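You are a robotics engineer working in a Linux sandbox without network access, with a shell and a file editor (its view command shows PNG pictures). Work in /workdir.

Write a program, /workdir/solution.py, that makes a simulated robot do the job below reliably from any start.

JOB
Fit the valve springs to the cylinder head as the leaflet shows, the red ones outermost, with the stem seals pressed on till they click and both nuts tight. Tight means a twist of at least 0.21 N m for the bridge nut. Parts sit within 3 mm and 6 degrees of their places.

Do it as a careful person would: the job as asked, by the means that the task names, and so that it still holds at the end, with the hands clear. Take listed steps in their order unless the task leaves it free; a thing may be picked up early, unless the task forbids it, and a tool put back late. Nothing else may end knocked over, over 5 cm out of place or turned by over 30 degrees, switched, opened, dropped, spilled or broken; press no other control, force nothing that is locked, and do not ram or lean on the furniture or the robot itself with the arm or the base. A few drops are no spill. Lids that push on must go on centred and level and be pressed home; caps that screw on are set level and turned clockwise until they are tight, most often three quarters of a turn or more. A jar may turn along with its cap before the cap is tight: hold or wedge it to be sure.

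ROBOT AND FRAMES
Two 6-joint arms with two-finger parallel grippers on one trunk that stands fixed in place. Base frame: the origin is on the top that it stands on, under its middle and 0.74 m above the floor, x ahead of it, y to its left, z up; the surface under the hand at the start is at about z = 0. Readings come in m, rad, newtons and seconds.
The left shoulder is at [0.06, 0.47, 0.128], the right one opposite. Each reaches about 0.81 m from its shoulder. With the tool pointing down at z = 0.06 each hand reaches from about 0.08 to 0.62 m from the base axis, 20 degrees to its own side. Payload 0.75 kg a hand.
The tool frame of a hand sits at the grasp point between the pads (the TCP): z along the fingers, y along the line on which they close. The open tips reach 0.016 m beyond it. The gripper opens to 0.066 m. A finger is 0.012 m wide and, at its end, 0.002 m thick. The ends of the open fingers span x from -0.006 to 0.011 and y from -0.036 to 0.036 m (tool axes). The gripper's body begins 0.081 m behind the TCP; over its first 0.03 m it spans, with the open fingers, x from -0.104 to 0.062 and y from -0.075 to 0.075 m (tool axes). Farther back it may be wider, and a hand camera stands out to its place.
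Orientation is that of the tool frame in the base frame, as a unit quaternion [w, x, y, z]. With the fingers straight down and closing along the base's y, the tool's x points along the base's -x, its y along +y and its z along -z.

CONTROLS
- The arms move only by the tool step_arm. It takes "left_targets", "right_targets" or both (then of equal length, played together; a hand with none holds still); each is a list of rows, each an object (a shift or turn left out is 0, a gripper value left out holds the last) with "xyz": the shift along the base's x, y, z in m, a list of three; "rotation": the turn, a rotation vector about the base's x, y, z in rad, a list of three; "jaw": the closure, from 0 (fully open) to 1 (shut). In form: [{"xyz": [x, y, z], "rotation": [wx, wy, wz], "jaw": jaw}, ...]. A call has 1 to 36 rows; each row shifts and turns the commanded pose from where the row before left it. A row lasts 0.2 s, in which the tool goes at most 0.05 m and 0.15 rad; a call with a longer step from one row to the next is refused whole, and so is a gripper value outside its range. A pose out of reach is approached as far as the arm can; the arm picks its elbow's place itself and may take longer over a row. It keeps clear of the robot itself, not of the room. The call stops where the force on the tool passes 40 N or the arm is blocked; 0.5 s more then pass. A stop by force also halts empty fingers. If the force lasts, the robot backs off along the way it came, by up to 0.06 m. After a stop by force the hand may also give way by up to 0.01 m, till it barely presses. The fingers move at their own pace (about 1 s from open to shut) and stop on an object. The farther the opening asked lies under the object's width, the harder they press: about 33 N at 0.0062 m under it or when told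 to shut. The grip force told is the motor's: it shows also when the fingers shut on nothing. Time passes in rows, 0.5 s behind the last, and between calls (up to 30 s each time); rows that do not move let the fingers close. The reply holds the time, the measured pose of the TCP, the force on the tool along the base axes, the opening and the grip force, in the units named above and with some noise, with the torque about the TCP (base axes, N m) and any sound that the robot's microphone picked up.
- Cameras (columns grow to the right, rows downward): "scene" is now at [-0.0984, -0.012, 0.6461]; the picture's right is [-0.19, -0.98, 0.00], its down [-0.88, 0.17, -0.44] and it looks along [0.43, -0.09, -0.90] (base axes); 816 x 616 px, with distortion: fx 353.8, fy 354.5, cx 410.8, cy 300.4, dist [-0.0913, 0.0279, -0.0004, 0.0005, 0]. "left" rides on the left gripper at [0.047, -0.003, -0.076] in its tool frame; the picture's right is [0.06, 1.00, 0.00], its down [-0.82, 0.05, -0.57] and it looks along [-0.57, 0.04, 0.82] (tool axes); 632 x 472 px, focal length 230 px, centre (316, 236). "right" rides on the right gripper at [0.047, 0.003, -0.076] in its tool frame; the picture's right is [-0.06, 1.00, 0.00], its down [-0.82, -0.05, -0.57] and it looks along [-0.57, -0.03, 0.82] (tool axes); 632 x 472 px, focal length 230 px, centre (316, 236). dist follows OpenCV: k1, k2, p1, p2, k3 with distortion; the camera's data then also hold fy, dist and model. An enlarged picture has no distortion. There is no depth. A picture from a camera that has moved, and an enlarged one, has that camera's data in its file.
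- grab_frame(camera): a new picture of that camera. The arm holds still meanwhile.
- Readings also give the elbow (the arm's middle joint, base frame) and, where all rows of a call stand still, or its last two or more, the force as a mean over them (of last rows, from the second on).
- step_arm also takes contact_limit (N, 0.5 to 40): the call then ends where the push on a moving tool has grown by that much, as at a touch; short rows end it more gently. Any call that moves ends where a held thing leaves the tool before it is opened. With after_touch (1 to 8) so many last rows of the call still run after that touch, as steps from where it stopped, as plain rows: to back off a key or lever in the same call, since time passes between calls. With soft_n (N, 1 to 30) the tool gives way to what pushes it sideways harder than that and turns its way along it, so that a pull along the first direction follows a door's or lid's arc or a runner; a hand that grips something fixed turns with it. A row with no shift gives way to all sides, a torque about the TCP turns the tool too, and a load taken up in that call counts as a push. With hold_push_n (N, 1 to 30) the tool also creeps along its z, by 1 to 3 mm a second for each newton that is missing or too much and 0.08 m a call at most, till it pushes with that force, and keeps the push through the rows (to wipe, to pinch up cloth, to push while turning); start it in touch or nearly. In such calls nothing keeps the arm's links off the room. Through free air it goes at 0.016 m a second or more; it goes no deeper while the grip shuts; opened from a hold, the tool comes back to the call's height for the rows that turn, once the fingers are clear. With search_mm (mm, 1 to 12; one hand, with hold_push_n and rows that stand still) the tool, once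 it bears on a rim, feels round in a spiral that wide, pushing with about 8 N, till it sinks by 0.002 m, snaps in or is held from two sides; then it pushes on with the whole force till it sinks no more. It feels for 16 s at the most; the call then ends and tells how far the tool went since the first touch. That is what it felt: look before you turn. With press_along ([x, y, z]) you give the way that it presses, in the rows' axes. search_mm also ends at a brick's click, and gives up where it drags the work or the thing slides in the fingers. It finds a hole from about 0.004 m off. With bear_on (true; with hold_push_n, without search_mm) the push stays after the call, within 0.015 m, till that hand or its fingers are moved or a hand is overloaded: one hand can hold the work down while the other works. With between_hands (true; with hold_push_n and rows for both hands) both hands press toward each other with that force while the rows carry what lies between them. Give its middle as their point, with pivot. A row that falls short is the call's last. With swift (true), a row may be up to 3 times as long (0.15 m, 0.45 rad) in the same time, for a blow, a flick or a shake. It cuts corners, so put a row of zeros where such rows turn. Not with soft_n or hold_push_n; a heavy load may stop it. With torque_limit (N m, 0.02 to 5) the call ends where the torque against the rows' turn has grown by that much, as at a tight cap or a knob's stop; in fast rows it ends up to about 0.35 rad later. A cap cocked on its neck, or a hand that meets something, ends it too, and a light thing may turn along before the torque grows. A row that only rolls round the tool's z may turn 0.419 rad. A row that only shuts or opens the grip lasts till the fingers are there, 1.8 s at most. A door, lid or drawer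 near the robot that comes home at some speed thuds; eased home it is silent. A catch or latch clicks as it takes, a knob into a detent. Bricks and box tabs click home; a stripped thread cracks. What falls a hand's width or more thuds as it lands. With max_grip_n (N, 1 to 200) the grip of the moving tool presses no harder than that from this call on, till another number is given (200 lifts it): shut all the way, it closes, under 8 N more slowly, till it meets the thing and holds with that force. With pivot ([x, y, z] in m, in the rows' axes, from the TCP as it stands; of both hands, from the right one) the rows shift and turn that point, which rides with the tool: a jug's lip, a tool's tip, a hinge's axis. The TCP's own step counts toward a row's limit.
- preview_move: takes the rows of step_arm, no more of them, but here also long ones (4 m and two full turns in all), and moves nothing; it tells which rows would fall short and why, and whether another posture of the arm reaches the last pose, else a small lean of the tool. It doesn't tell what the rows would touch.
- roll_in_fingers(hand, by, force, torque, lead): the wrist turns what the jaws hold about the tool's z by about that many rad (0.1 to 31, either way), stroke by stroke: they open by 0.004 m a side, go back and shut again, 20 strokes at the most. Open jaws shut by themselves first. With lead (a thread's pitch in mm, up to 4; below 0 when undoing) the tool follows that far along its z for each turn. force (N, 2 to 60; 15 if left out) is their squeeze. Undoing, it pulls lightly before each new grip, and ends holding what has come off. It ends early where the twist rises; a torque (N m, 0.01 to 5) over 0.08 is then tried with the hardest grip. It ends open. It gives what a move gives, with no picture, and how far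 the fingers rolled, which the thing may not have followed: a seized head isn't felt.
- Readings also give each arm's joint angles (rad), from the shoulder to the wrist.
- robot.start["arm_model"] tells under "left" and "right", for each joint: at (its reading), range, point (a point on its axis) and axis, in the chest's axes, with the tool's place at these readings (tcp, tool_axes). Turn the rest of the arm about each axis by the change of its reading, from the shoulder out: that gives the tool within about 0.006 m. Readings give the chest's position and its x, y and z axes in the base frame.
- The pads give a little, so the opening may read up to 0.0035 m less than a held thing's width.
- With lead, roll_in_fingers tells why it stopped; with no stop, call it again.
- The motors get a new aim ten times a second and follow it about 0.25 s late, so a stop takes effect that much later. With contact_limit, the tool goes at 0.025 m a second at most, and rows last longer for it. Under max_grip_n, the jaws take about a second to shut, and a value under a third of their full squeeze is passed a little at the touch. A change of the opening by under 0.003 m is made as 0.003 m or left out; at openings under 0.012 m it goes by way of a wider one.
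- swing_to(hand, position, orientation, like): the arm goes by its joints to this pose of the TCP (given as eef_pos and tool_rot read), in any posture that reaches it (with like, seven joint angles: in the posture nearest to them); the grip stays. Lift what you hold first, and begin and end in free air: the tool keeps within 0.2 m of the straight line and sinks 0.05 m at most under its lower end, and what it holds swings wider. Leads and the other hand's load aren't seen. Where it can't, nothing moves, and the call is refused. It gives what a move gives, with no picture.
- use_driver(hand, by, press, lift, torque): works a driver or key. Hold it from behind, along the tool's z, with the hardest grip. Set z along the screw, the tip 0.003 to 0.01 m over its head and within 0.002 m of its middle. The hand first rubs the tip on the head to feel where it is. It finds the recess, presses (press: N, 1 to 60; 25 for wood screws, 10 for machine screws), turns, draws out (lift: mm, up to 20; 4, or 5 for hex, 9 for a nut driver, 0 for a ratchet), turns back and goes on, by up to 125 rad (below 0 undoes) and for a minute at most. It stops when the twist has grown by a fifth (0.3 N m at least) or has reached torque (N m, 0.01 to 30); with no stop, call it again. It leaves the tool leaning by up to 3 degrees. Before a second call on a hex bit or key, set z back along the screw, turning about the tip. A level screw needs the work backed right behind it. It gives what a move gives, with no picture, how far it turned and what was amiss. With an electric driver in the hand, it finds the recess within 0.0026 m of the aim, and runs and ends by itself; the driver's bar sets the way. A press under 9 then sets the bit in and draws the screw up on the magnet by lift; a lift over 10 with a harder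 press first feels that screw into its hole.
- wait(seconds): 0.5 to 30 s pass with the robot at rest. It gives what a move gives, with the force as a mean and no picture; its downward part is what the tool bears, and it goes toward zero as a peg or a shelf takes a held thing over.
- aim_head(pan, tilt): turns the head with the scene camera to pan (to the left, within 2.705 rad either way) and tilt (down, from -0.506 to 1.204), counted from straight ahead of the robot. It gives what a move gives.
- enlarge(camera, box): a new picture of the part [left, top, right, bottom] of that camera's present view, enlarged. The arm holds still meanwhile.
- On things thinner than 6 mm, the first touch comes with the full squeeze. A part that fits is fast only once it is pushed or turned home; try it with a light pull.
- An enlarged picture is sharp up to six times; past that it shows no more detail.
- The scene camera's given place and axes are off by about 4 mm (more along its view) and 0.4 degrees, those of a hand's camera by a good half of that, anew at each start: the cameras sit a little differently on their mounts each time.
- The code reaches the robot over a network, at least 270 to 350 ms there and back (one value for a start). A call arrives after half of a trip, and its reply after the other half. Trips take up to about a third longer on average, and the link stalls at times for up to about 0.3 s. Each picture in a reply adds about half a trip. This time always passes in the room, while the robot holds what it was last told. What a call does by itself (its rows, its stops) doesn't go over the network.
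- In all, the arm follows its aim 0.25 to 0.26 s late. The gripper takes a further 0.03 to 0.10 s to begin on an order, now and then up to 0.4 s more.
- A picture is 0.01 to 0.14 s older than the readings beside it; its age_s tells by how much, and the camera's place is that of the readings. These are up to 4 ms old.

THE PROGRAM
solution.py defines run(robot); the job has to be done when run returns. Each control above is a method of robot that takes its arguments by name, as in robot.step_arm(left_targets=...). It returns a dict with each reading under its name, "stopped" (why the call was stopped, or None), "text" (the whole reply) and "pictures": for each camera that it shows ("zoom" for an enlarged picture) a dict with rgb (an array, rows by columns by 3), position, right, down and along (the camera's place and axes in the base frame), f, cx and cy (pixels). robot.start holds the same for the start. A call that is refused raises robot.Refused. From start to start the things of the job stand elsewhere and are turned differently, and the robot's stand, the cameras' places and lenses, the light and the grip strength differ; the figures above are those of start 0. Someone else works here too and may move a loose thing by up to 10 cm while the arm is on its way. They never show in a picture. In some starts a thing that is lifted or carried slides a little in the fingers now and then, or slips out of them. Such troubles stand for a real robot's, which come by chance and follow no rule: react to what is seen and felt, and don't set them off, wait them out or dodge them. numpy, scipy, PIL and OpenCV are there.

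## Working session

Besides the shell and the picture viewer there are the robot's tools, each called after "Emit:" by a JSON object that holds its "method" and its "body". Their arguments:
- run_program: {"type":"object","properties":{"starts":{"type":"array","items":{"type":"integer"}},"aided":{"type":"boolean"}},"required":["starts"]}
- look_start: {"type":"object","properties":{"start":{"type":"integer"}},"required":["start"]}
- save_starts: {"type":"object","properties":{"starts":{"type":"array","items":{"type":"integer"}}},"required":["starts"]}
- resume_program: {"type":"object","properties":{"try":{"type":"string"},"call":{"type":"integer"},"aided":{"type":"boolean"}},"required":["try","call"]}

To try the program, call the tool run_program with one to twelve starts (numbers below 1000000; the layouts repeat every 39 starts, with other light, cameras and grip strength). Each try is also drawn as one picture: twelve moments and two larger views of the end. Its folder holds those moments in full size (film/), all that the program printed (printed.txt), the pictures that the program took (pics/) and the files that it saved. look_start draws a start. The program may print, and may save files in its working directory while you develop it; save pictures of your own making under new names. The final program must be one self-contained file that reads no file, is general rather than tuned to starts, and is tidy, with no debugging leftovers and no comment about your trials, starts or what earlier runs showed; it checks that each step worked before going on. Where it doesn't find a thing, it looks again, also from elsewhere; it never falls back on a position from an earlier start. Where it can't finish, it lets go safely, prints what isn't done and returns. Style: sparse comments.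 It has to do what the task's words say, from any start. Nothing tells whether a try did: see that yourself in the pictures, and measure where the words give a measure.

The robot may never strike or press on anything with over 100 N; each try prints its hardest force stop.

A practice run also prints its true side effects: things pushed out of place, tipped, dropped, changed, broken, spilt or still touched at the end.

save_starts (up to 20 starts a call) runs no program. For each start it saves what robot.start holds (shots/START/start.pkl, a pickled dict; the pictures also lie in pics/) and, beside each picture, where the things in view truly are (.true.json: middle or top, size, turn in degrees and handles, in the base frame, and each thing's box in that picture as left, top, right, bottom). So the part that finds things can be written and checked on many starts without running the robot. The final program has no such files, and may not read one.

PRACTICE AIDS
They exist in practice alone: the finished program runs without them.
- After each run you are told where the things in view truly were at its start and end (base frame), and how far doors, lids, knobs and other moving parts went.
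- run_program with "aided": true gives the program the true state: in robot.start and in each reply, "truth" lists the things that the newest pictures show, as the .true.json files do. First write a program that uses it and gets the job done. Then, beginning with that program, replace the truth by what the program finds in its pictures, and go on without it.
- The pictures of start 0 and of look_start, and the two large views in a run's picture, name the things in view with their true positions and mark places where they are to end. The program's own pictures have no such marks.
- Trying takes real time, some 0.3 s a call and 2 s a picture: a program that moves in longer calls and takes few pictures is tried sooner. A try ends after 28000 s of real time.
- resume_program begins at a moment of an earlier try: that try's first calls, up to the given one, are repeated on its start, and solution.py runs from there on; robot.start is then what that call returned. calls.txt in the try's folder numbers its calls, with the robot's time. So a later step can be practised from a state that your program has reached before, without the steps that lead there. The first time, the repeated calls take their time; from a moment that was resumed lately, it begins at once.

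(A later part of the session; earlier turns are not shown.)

View /workdir/tmp/m.png

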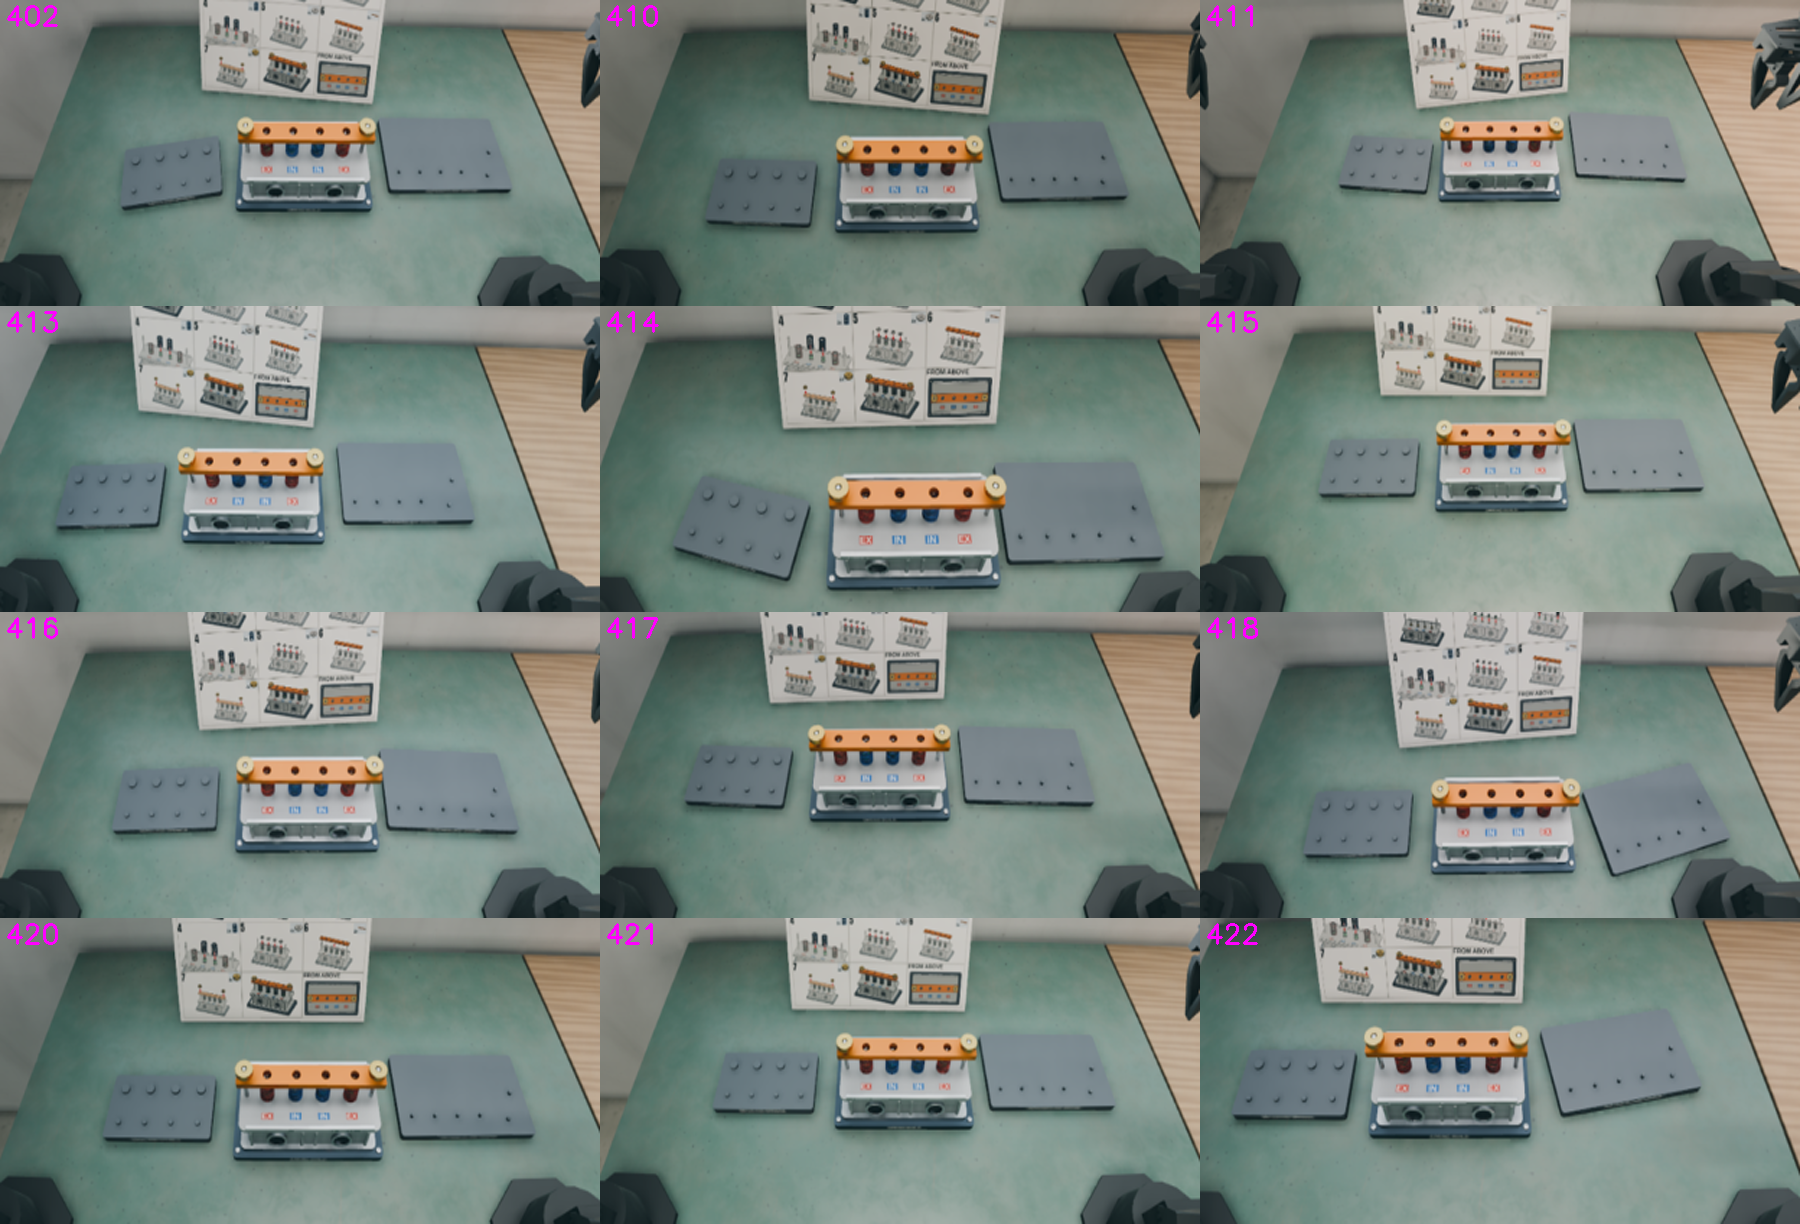

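View /workdir/tmp/z1.png

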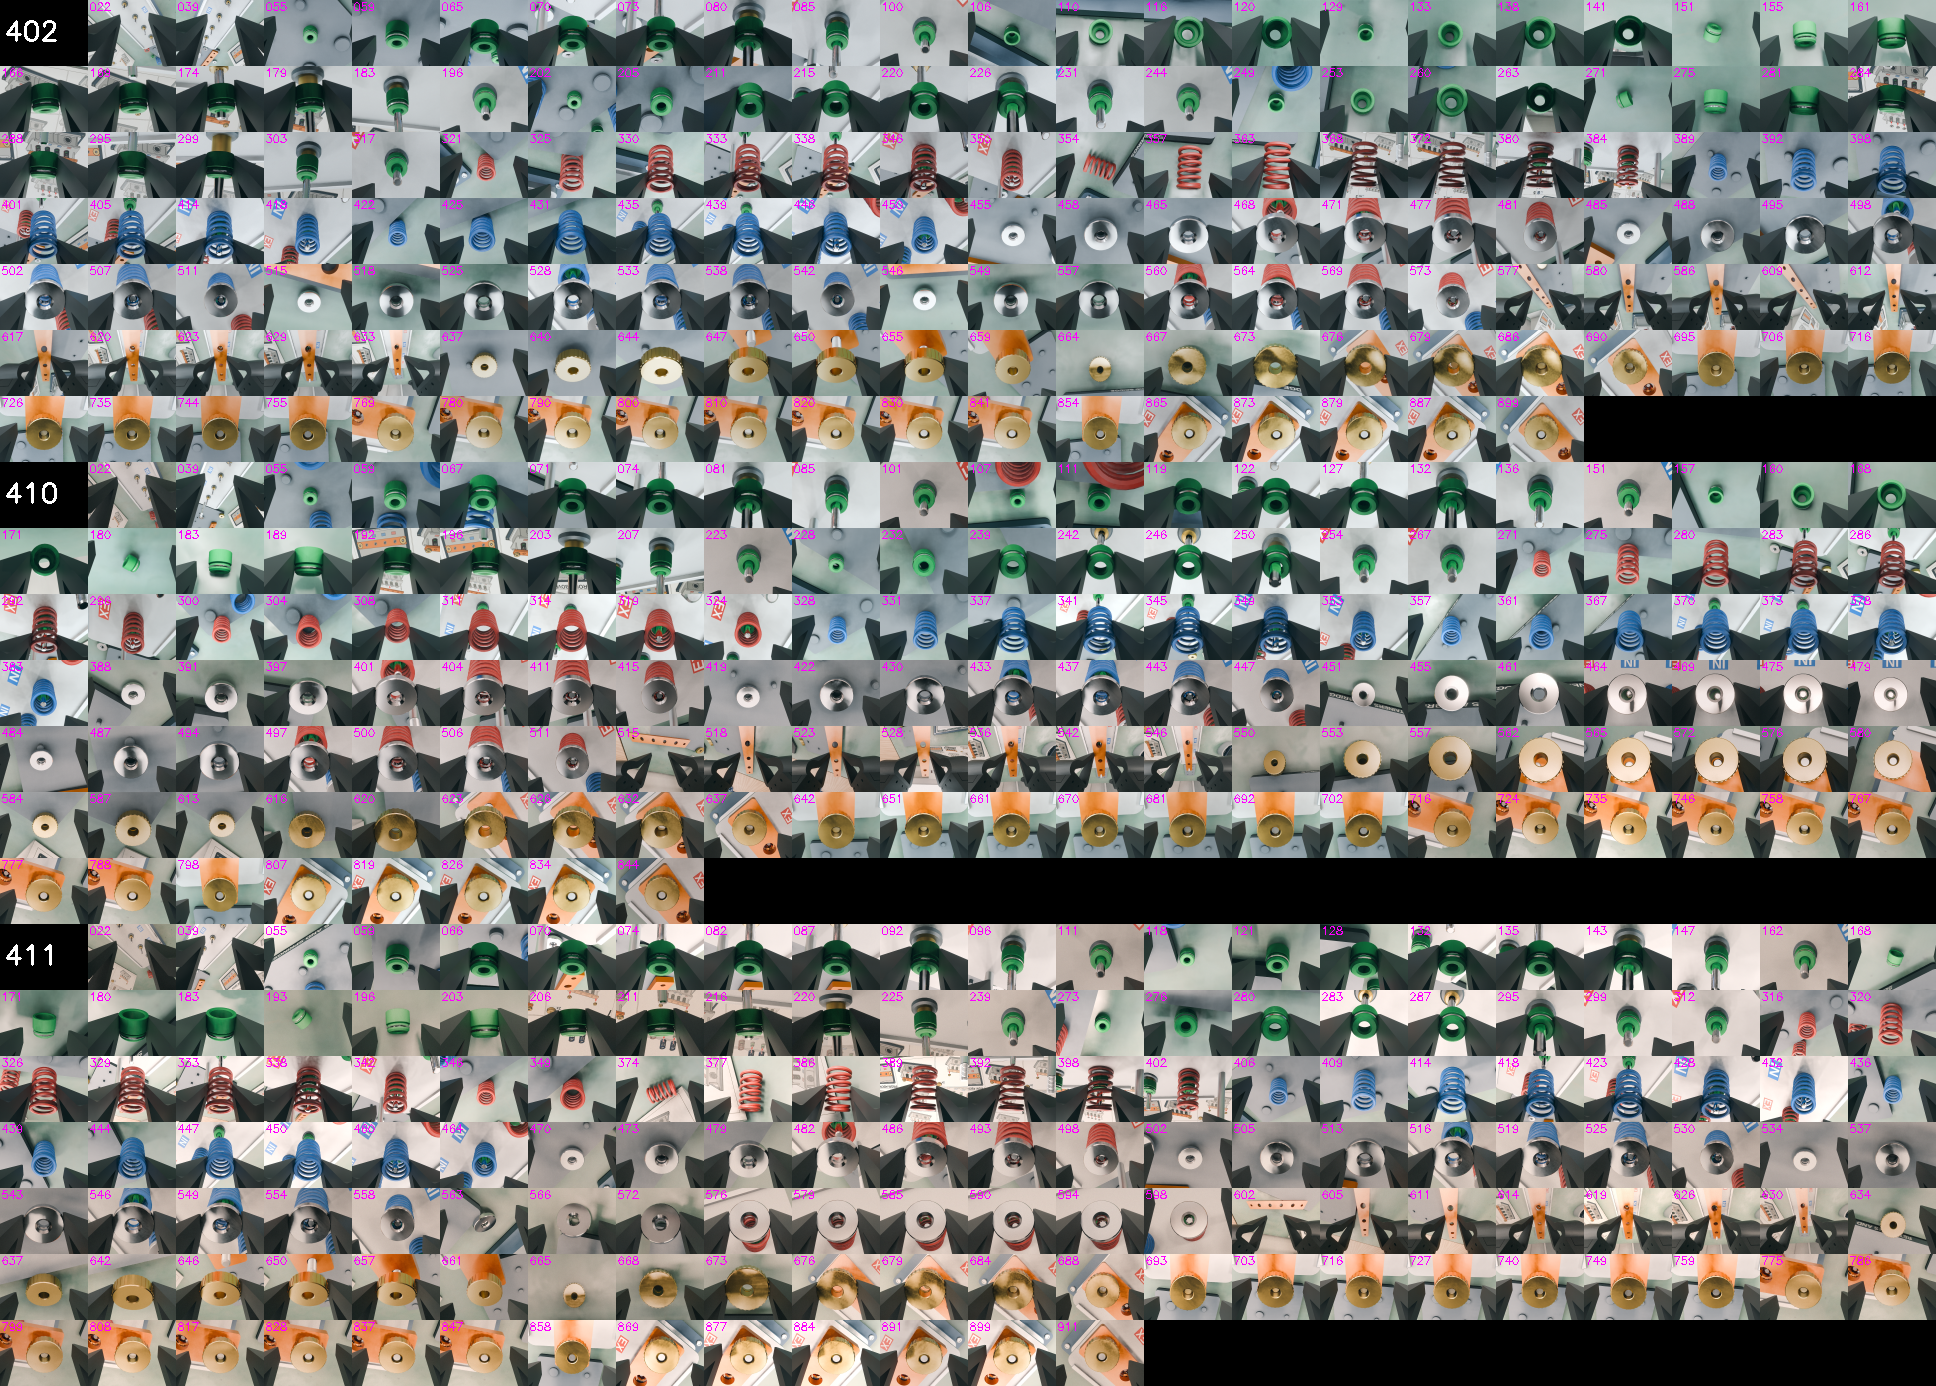

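View /workdir/tmp/z2.png

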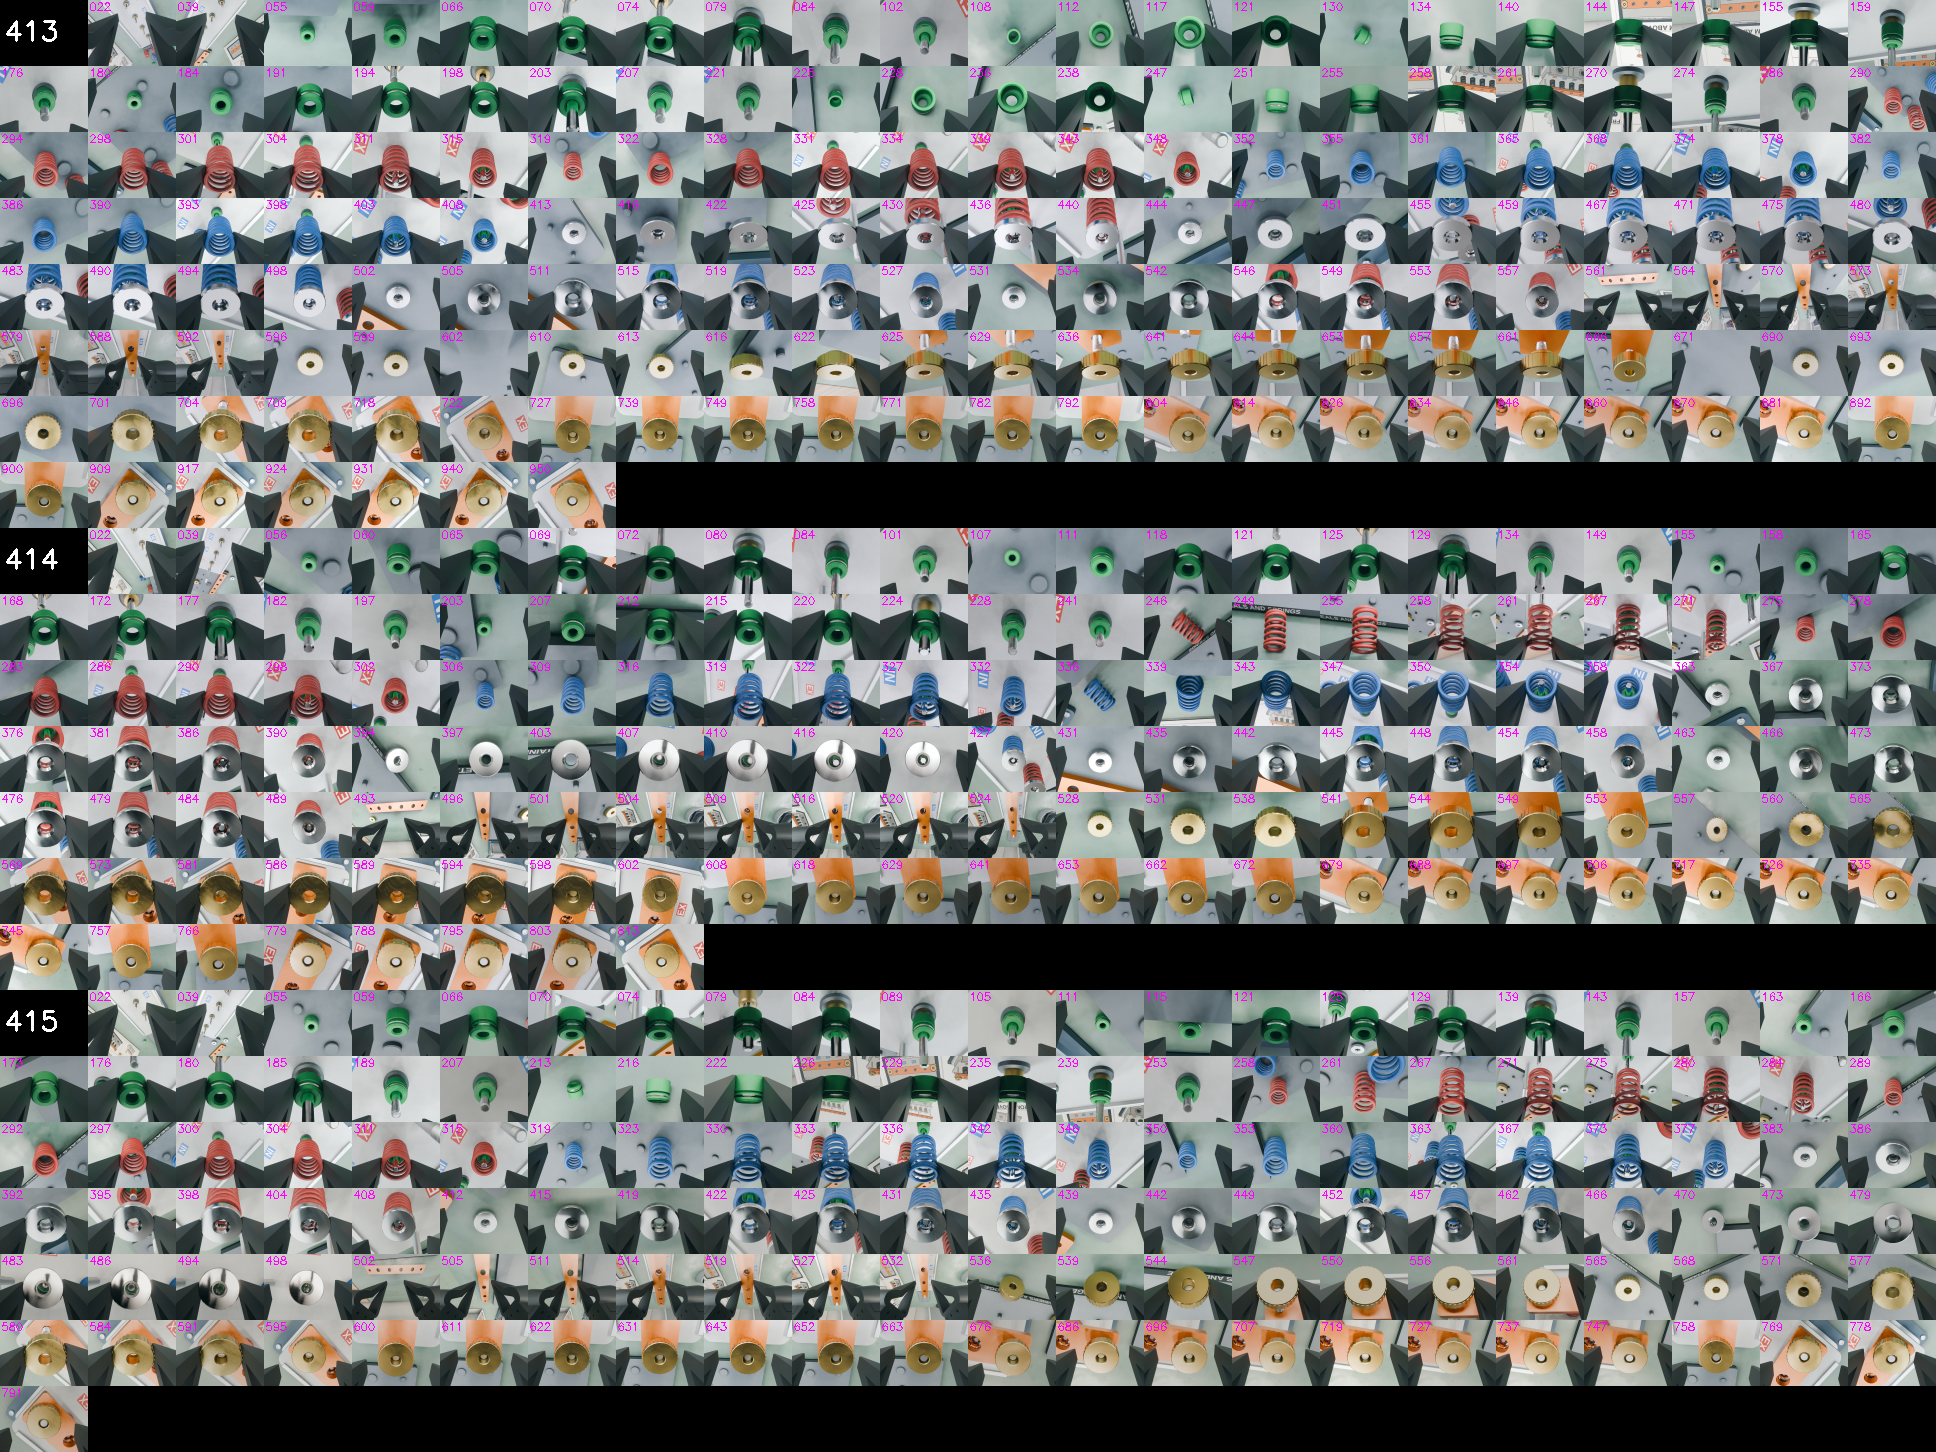

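View /workdir/tmp/z3.png

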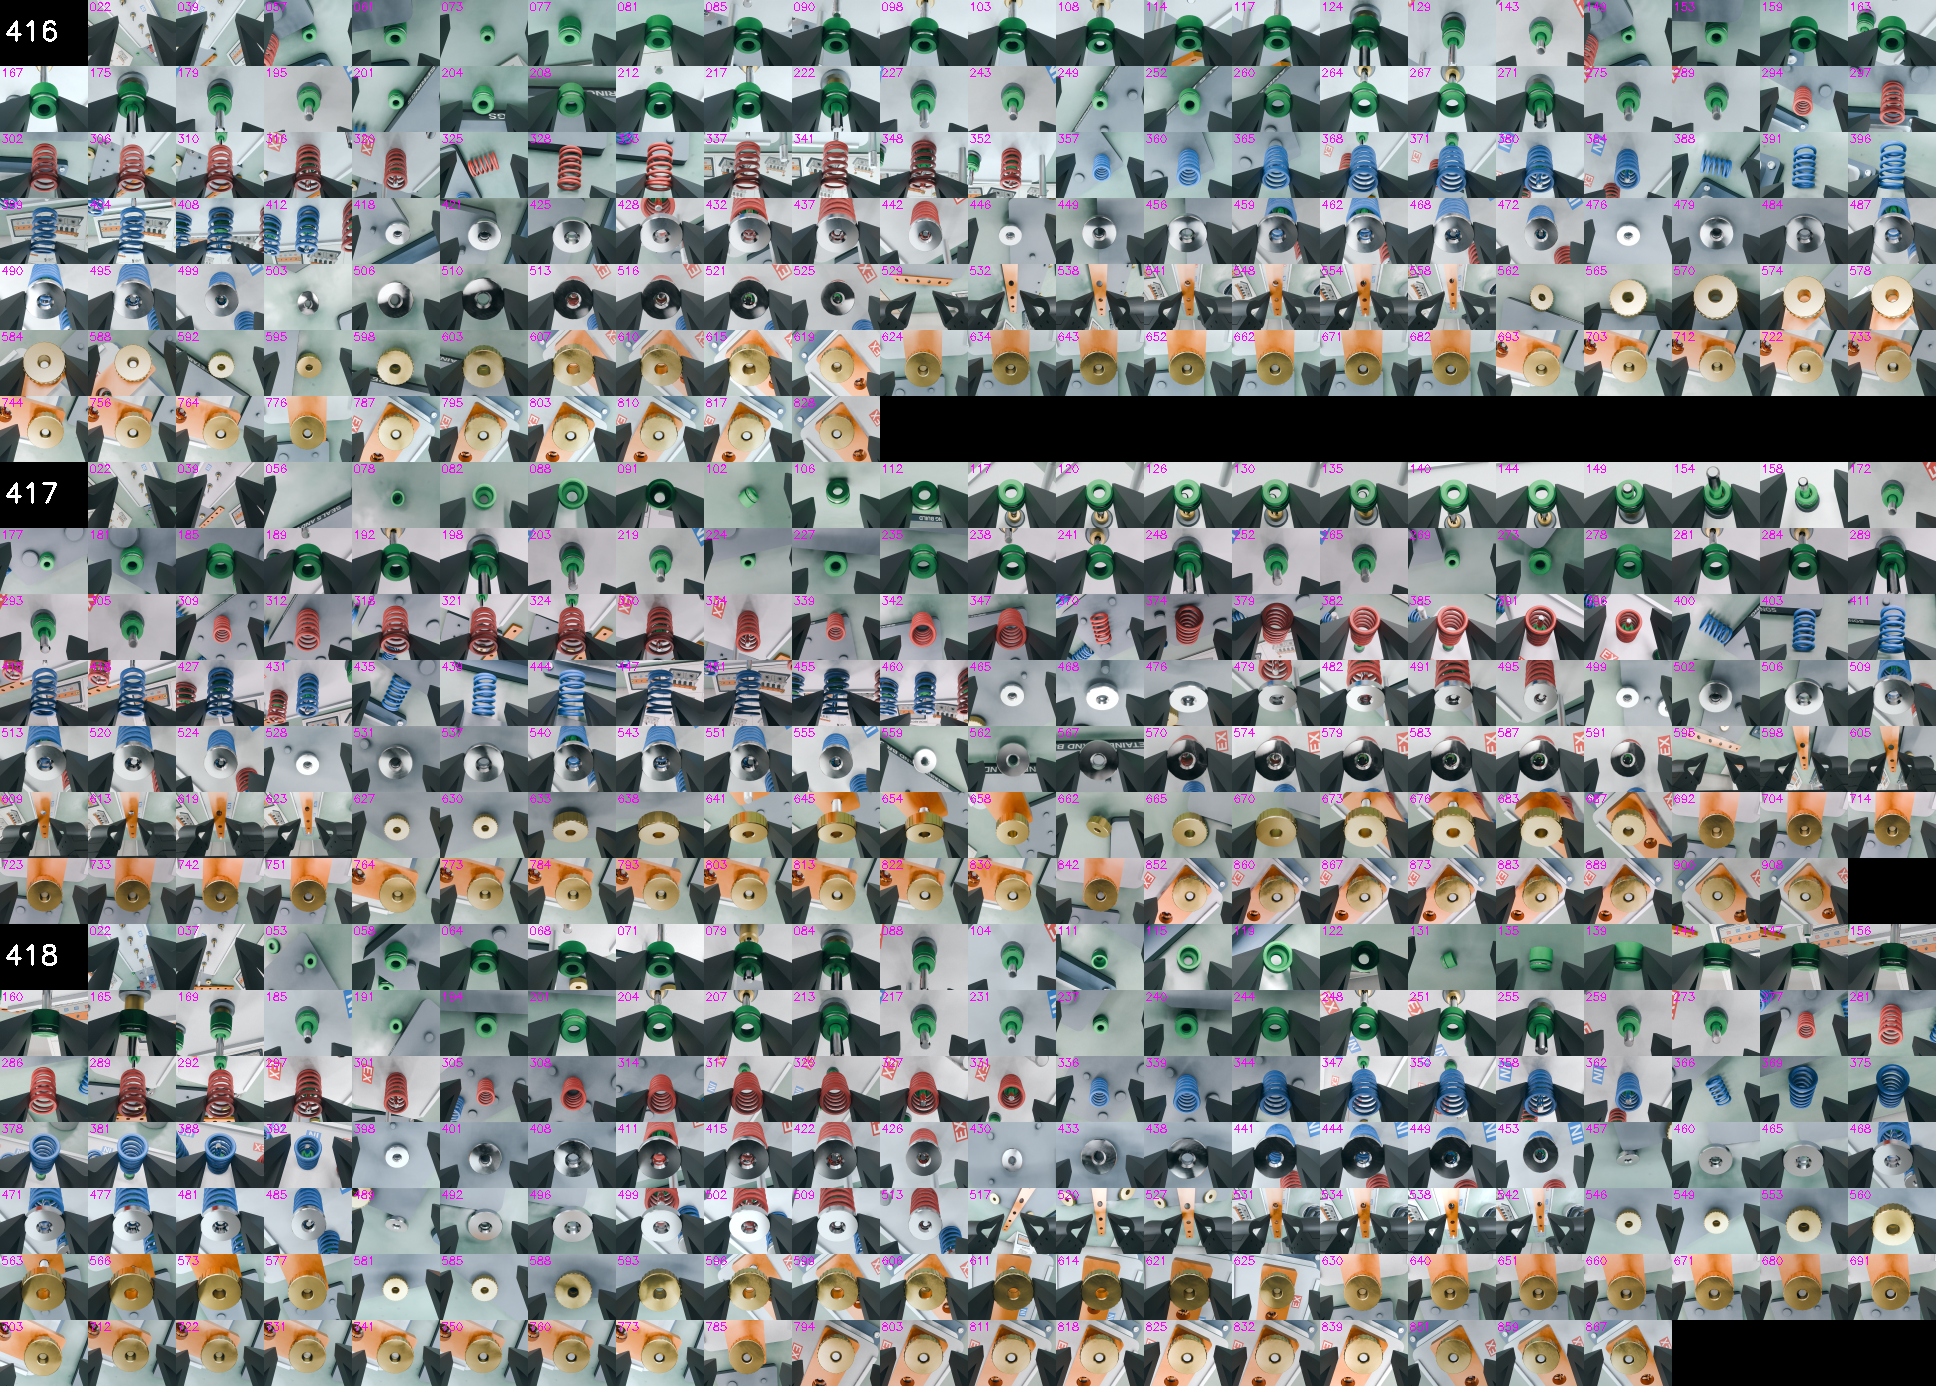

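View /workdir/tmp/z4.png

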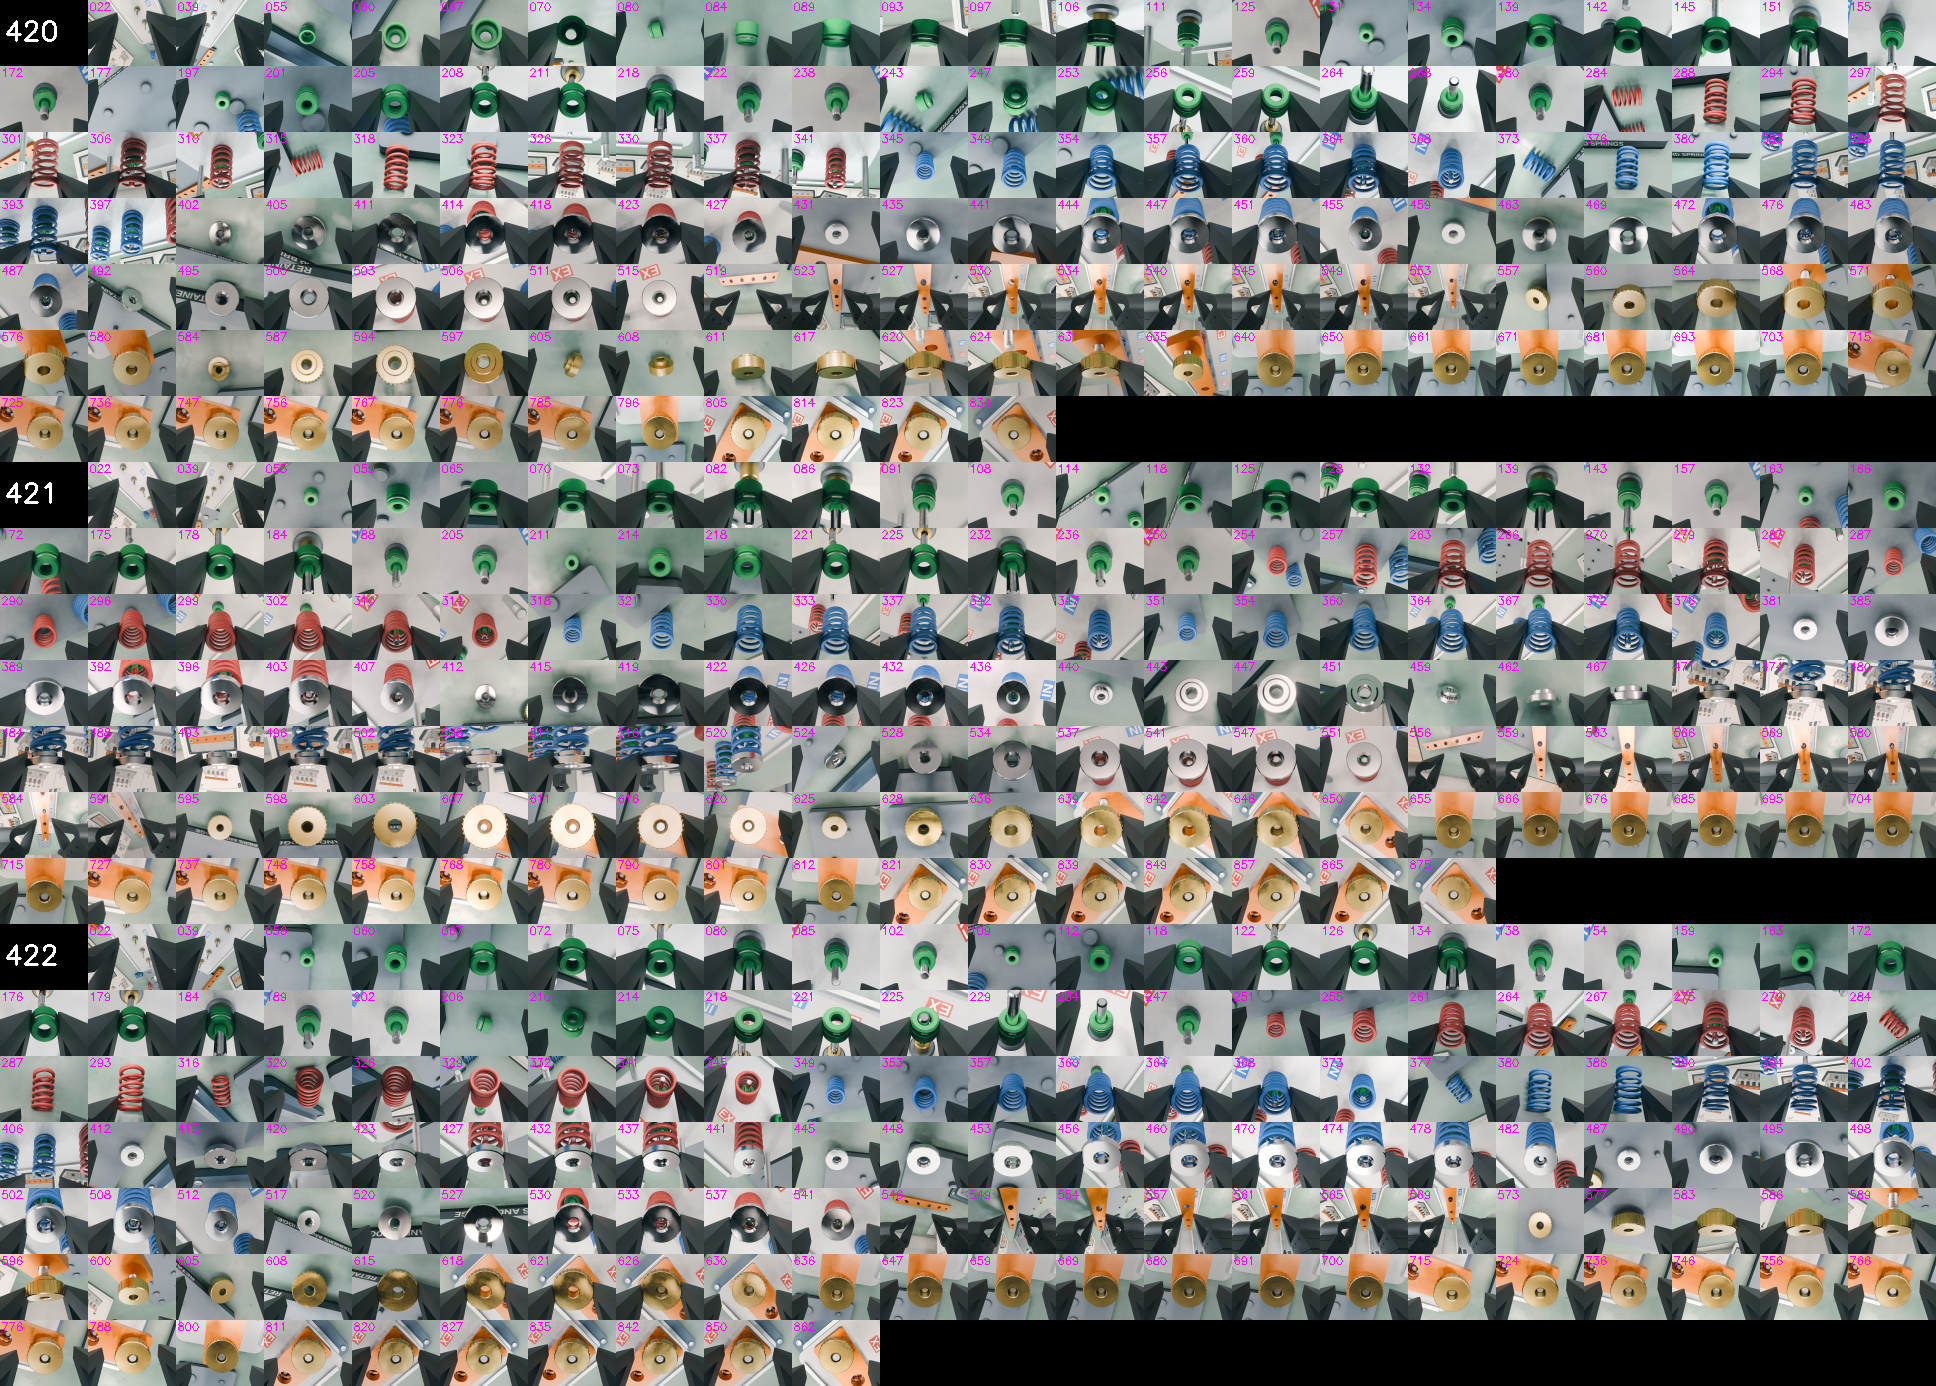

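```bash
cd /workdir && cat > tmp/amb.py <<'E'
import os,cv2,numpy as np
rows=[]
for d,lo,hi in (('047_start410',583,617),('047_start411',345,378),('048_start416',55,78),('047_start402',115,134),('047_start402',579,613),('048_start417',341,375),('048_start422',286,321)):
    names=sorted([f[:-4] for f in os.listdir(f'runs/{d}/pics') if f.endswith('.png')],key=lambda s:int(s.split('_')[0]))
    sel=[];skip=0
    for s in names:
        n=int(s.split('_')[0])
        if s.endswith('scene') and n: skip=12
        elif s.endswith('zoom') and skip: skip-=1; continue
        if lo<=n<=hi: sel.append(s)
    print(d,sel)
    ims=[cv2.putText(cv2.resize(cv2.imread(f'runs/{d}/pics/{s}.png'),(200,150),interpolation=cv2.INTER_AREA),d[-3:]+' '+s,(2,12),0,0.45,(255,0,255),1) for s in sel[:9]]
    ims+=[np.zeros((150,200,3),np.uint8)]*(9-len(ims))
    rows.append(np.hstack(ims))
cv2.imwrite('tmp/m.png',np.vstack(rows))
E
./py tmp/amb.py; for r in 047_start410 047_start411; do grep -n aim_head -B12 runs/$r/calls.txt | tail -28 | cut -d- -f2- | tr '\n' ';'; echo; done; grep -n "def check_load" -A28 solution.py
```

```text
047_start410 ['583_right', '584_zoom', '587_zoom', '597_scene', '612_right', '613_zoom', '616_zoom']
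047_start411 ['345_left', '346_zoom', '349_zoom', '358_scene', '373_left', '374_zoom', '377_zoom']
048_start416 ['056_left', '057_zoom', '061_zoom', '072_left', '073_zoom', '077_zoom']
047_start402 ['116_zoom', '120_zoom', '128_left', '129_zoom', '133_zoom']
047_start402 ['580_zoom', '586_zoom', '593_scene', '608_right', '609_zoom', '612_zoom']
048_start417 ['342_zoom', '347_zoom', '354_scene', '369_left', '370_zoom', '374_zoom']
048_start422 ['287_zoom', '293_zoom', '300_scene', '315_left', '316_zoom', '320_zoom']
1 2.9 s step_arm;2 7.3 s step_arm;3:3 8.8 s aim_head;-;531 884.1 s grab_frame;532 884.6 s enlarge;533 886.9 s step_arm;534 888.9 s step_arm;535 889.3 s enlarge;536 890.7 s step_arm;537 892.4 s step_arm;538 893.6 s step_arm;539 895.6 s step_arm;540 896.8 s step_arm;541 898.6 s step_arm;542 902.2 s step_arm;543:543 903.5 s aim_head;
-;193 353.5 s grab_frame;194 356.3 s step_arm;195 357.5 s step_arm;196 358.8 s step_arm;197 360.0 s step_arm;198 363.8 s step_arm;199 366.9 s step_arm;200 369.1 s step_arm;201 370.5 s step_arm;202 370.8 s grab_frame;203 371.3 s enlarge;204 376.7 s step_arm;205:205 378.0 s aim_head;-;302 530.7 s step_arm;303 531.0 s grab_frame;304 531.6 s enlarge;305 537.5 s step_arm;306 539.4 s step_arm;307 539.7 s enlarge;308 542.2 s step_arm;309 543.4 s step_arm;310 545.7 s step_arm;311 547.5 s step_arm;312 548.5 s step_arm;313 552.5 s step_arm;314:314 553.8 s aim_head;
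1710:    def check_load(self, arm):
1711-        """Measures how the part sits in the fingers."""
1712-        load, kind = arm.load, arm.held.kind
1713-        shot = arm.look(around(load.middle, kind.size + 0.008))
1714-        shot = arm.past_fingers(shot) if isinstance(kind, Spring) else shot
1715-        swings = sorted(range(-60, 61, 10), key=abs)
1716-        poses = [twisted(load.pose, np.r_[0 * UP, arm.pose[:3, 1] * swing * DEG]) for swing in swings]
1717-        if self.recheck(shot, load, poses, 0.008, LIKELY):
1718-            held = Part(kind, inv(arm.pose) @ load.pose)
1719-            if abs(held.middle[1]) < 2.5 * MM and (load.merit > SURE or norm(held.middle - arm.held.middle) < 3 * MM):
1720-                arm.held = held
1721-
1722-
1723-# ---------------------------------------------------------------- the job
1724-
1725-STEPS = [(SEAL, STEMS[::-1]), (RED, STEMS[::-3]), (BLUE, STEMS[2:0:-1]),
1726-         (RETAINER, STEMS), (BRIDGE, (0,)), (NUT, STUDS)]
1727-STROKE, PITCH = 2.55, 1.25 * MM
1728-SEATED, TIGHT, FIRM = 0.1, 0.22, 0.28
1729-
1730-
1731-class Job(Bench):
1732-
1733-    def __init__(self, robot):
1734-        super().__init__(robot)
1735-        self.setbacks = Trouble, robot.Refused, ValueError, cv2.error
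1736-        self.clicked, self.tight = set(), set()
1737-
1738-    def prepare(self, attempt):
```

View /workdir/tmp/m.png

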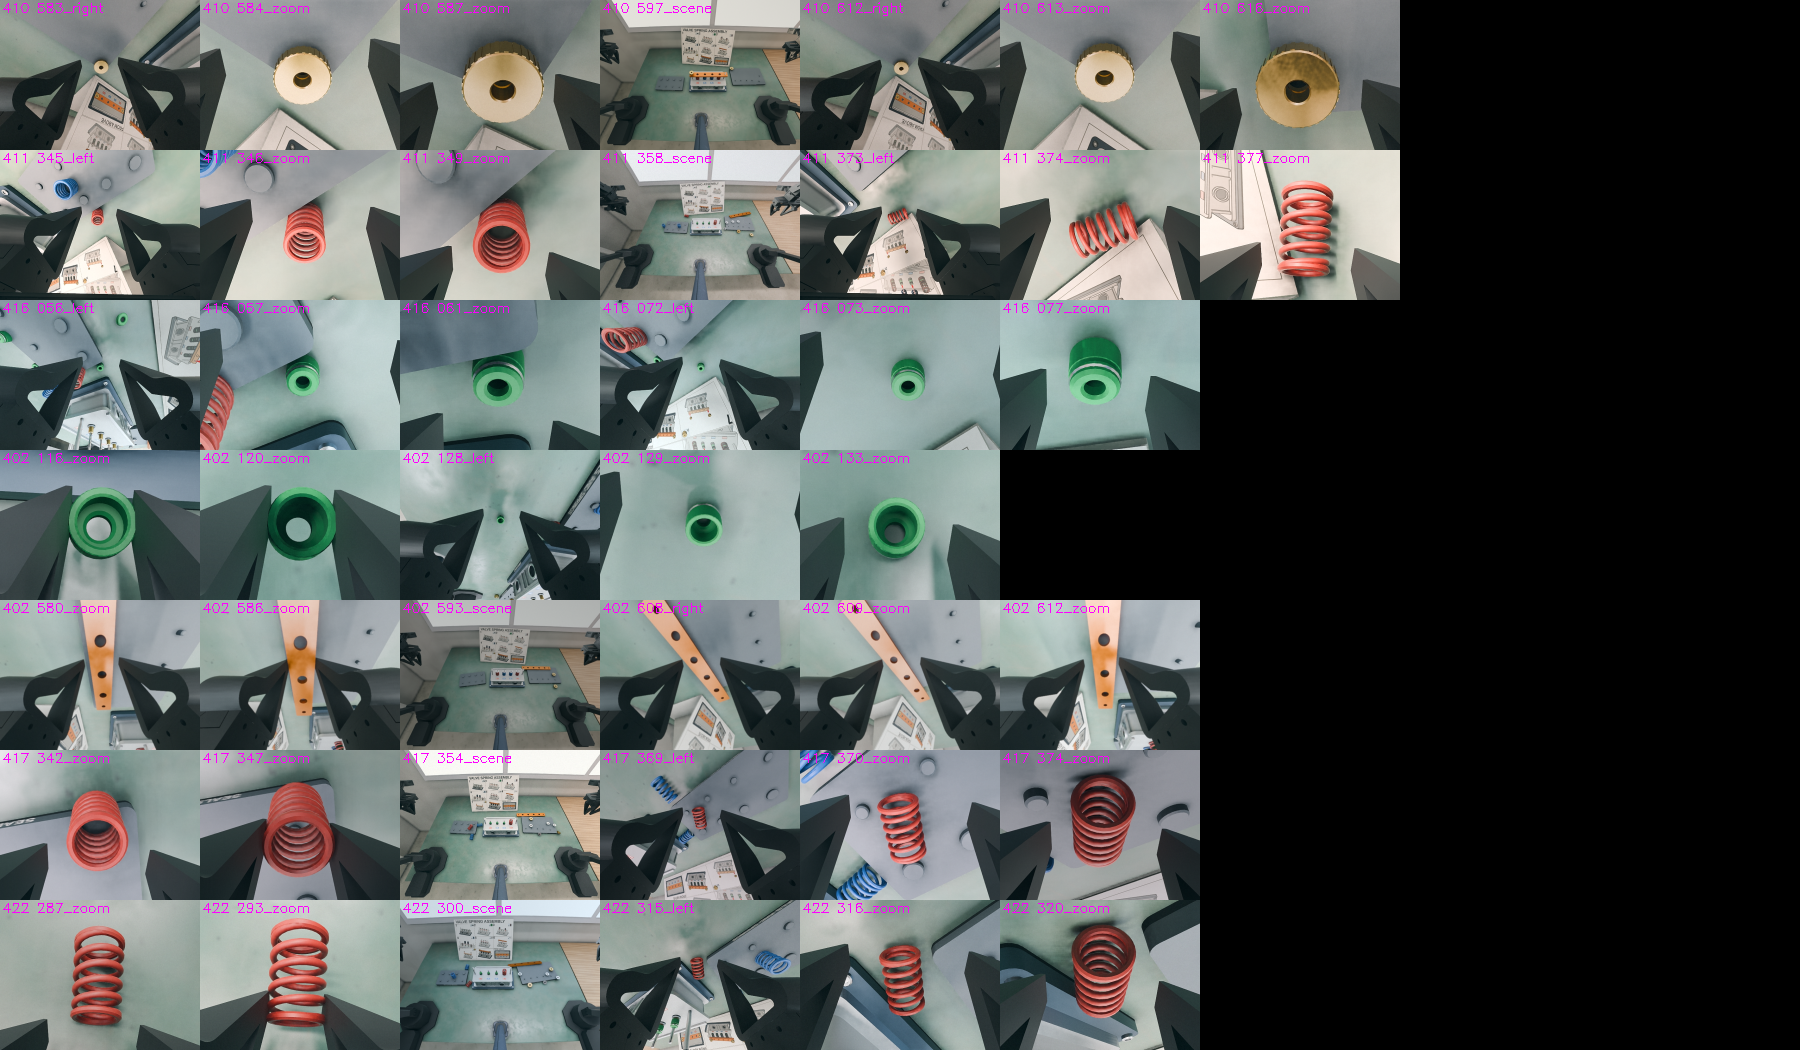

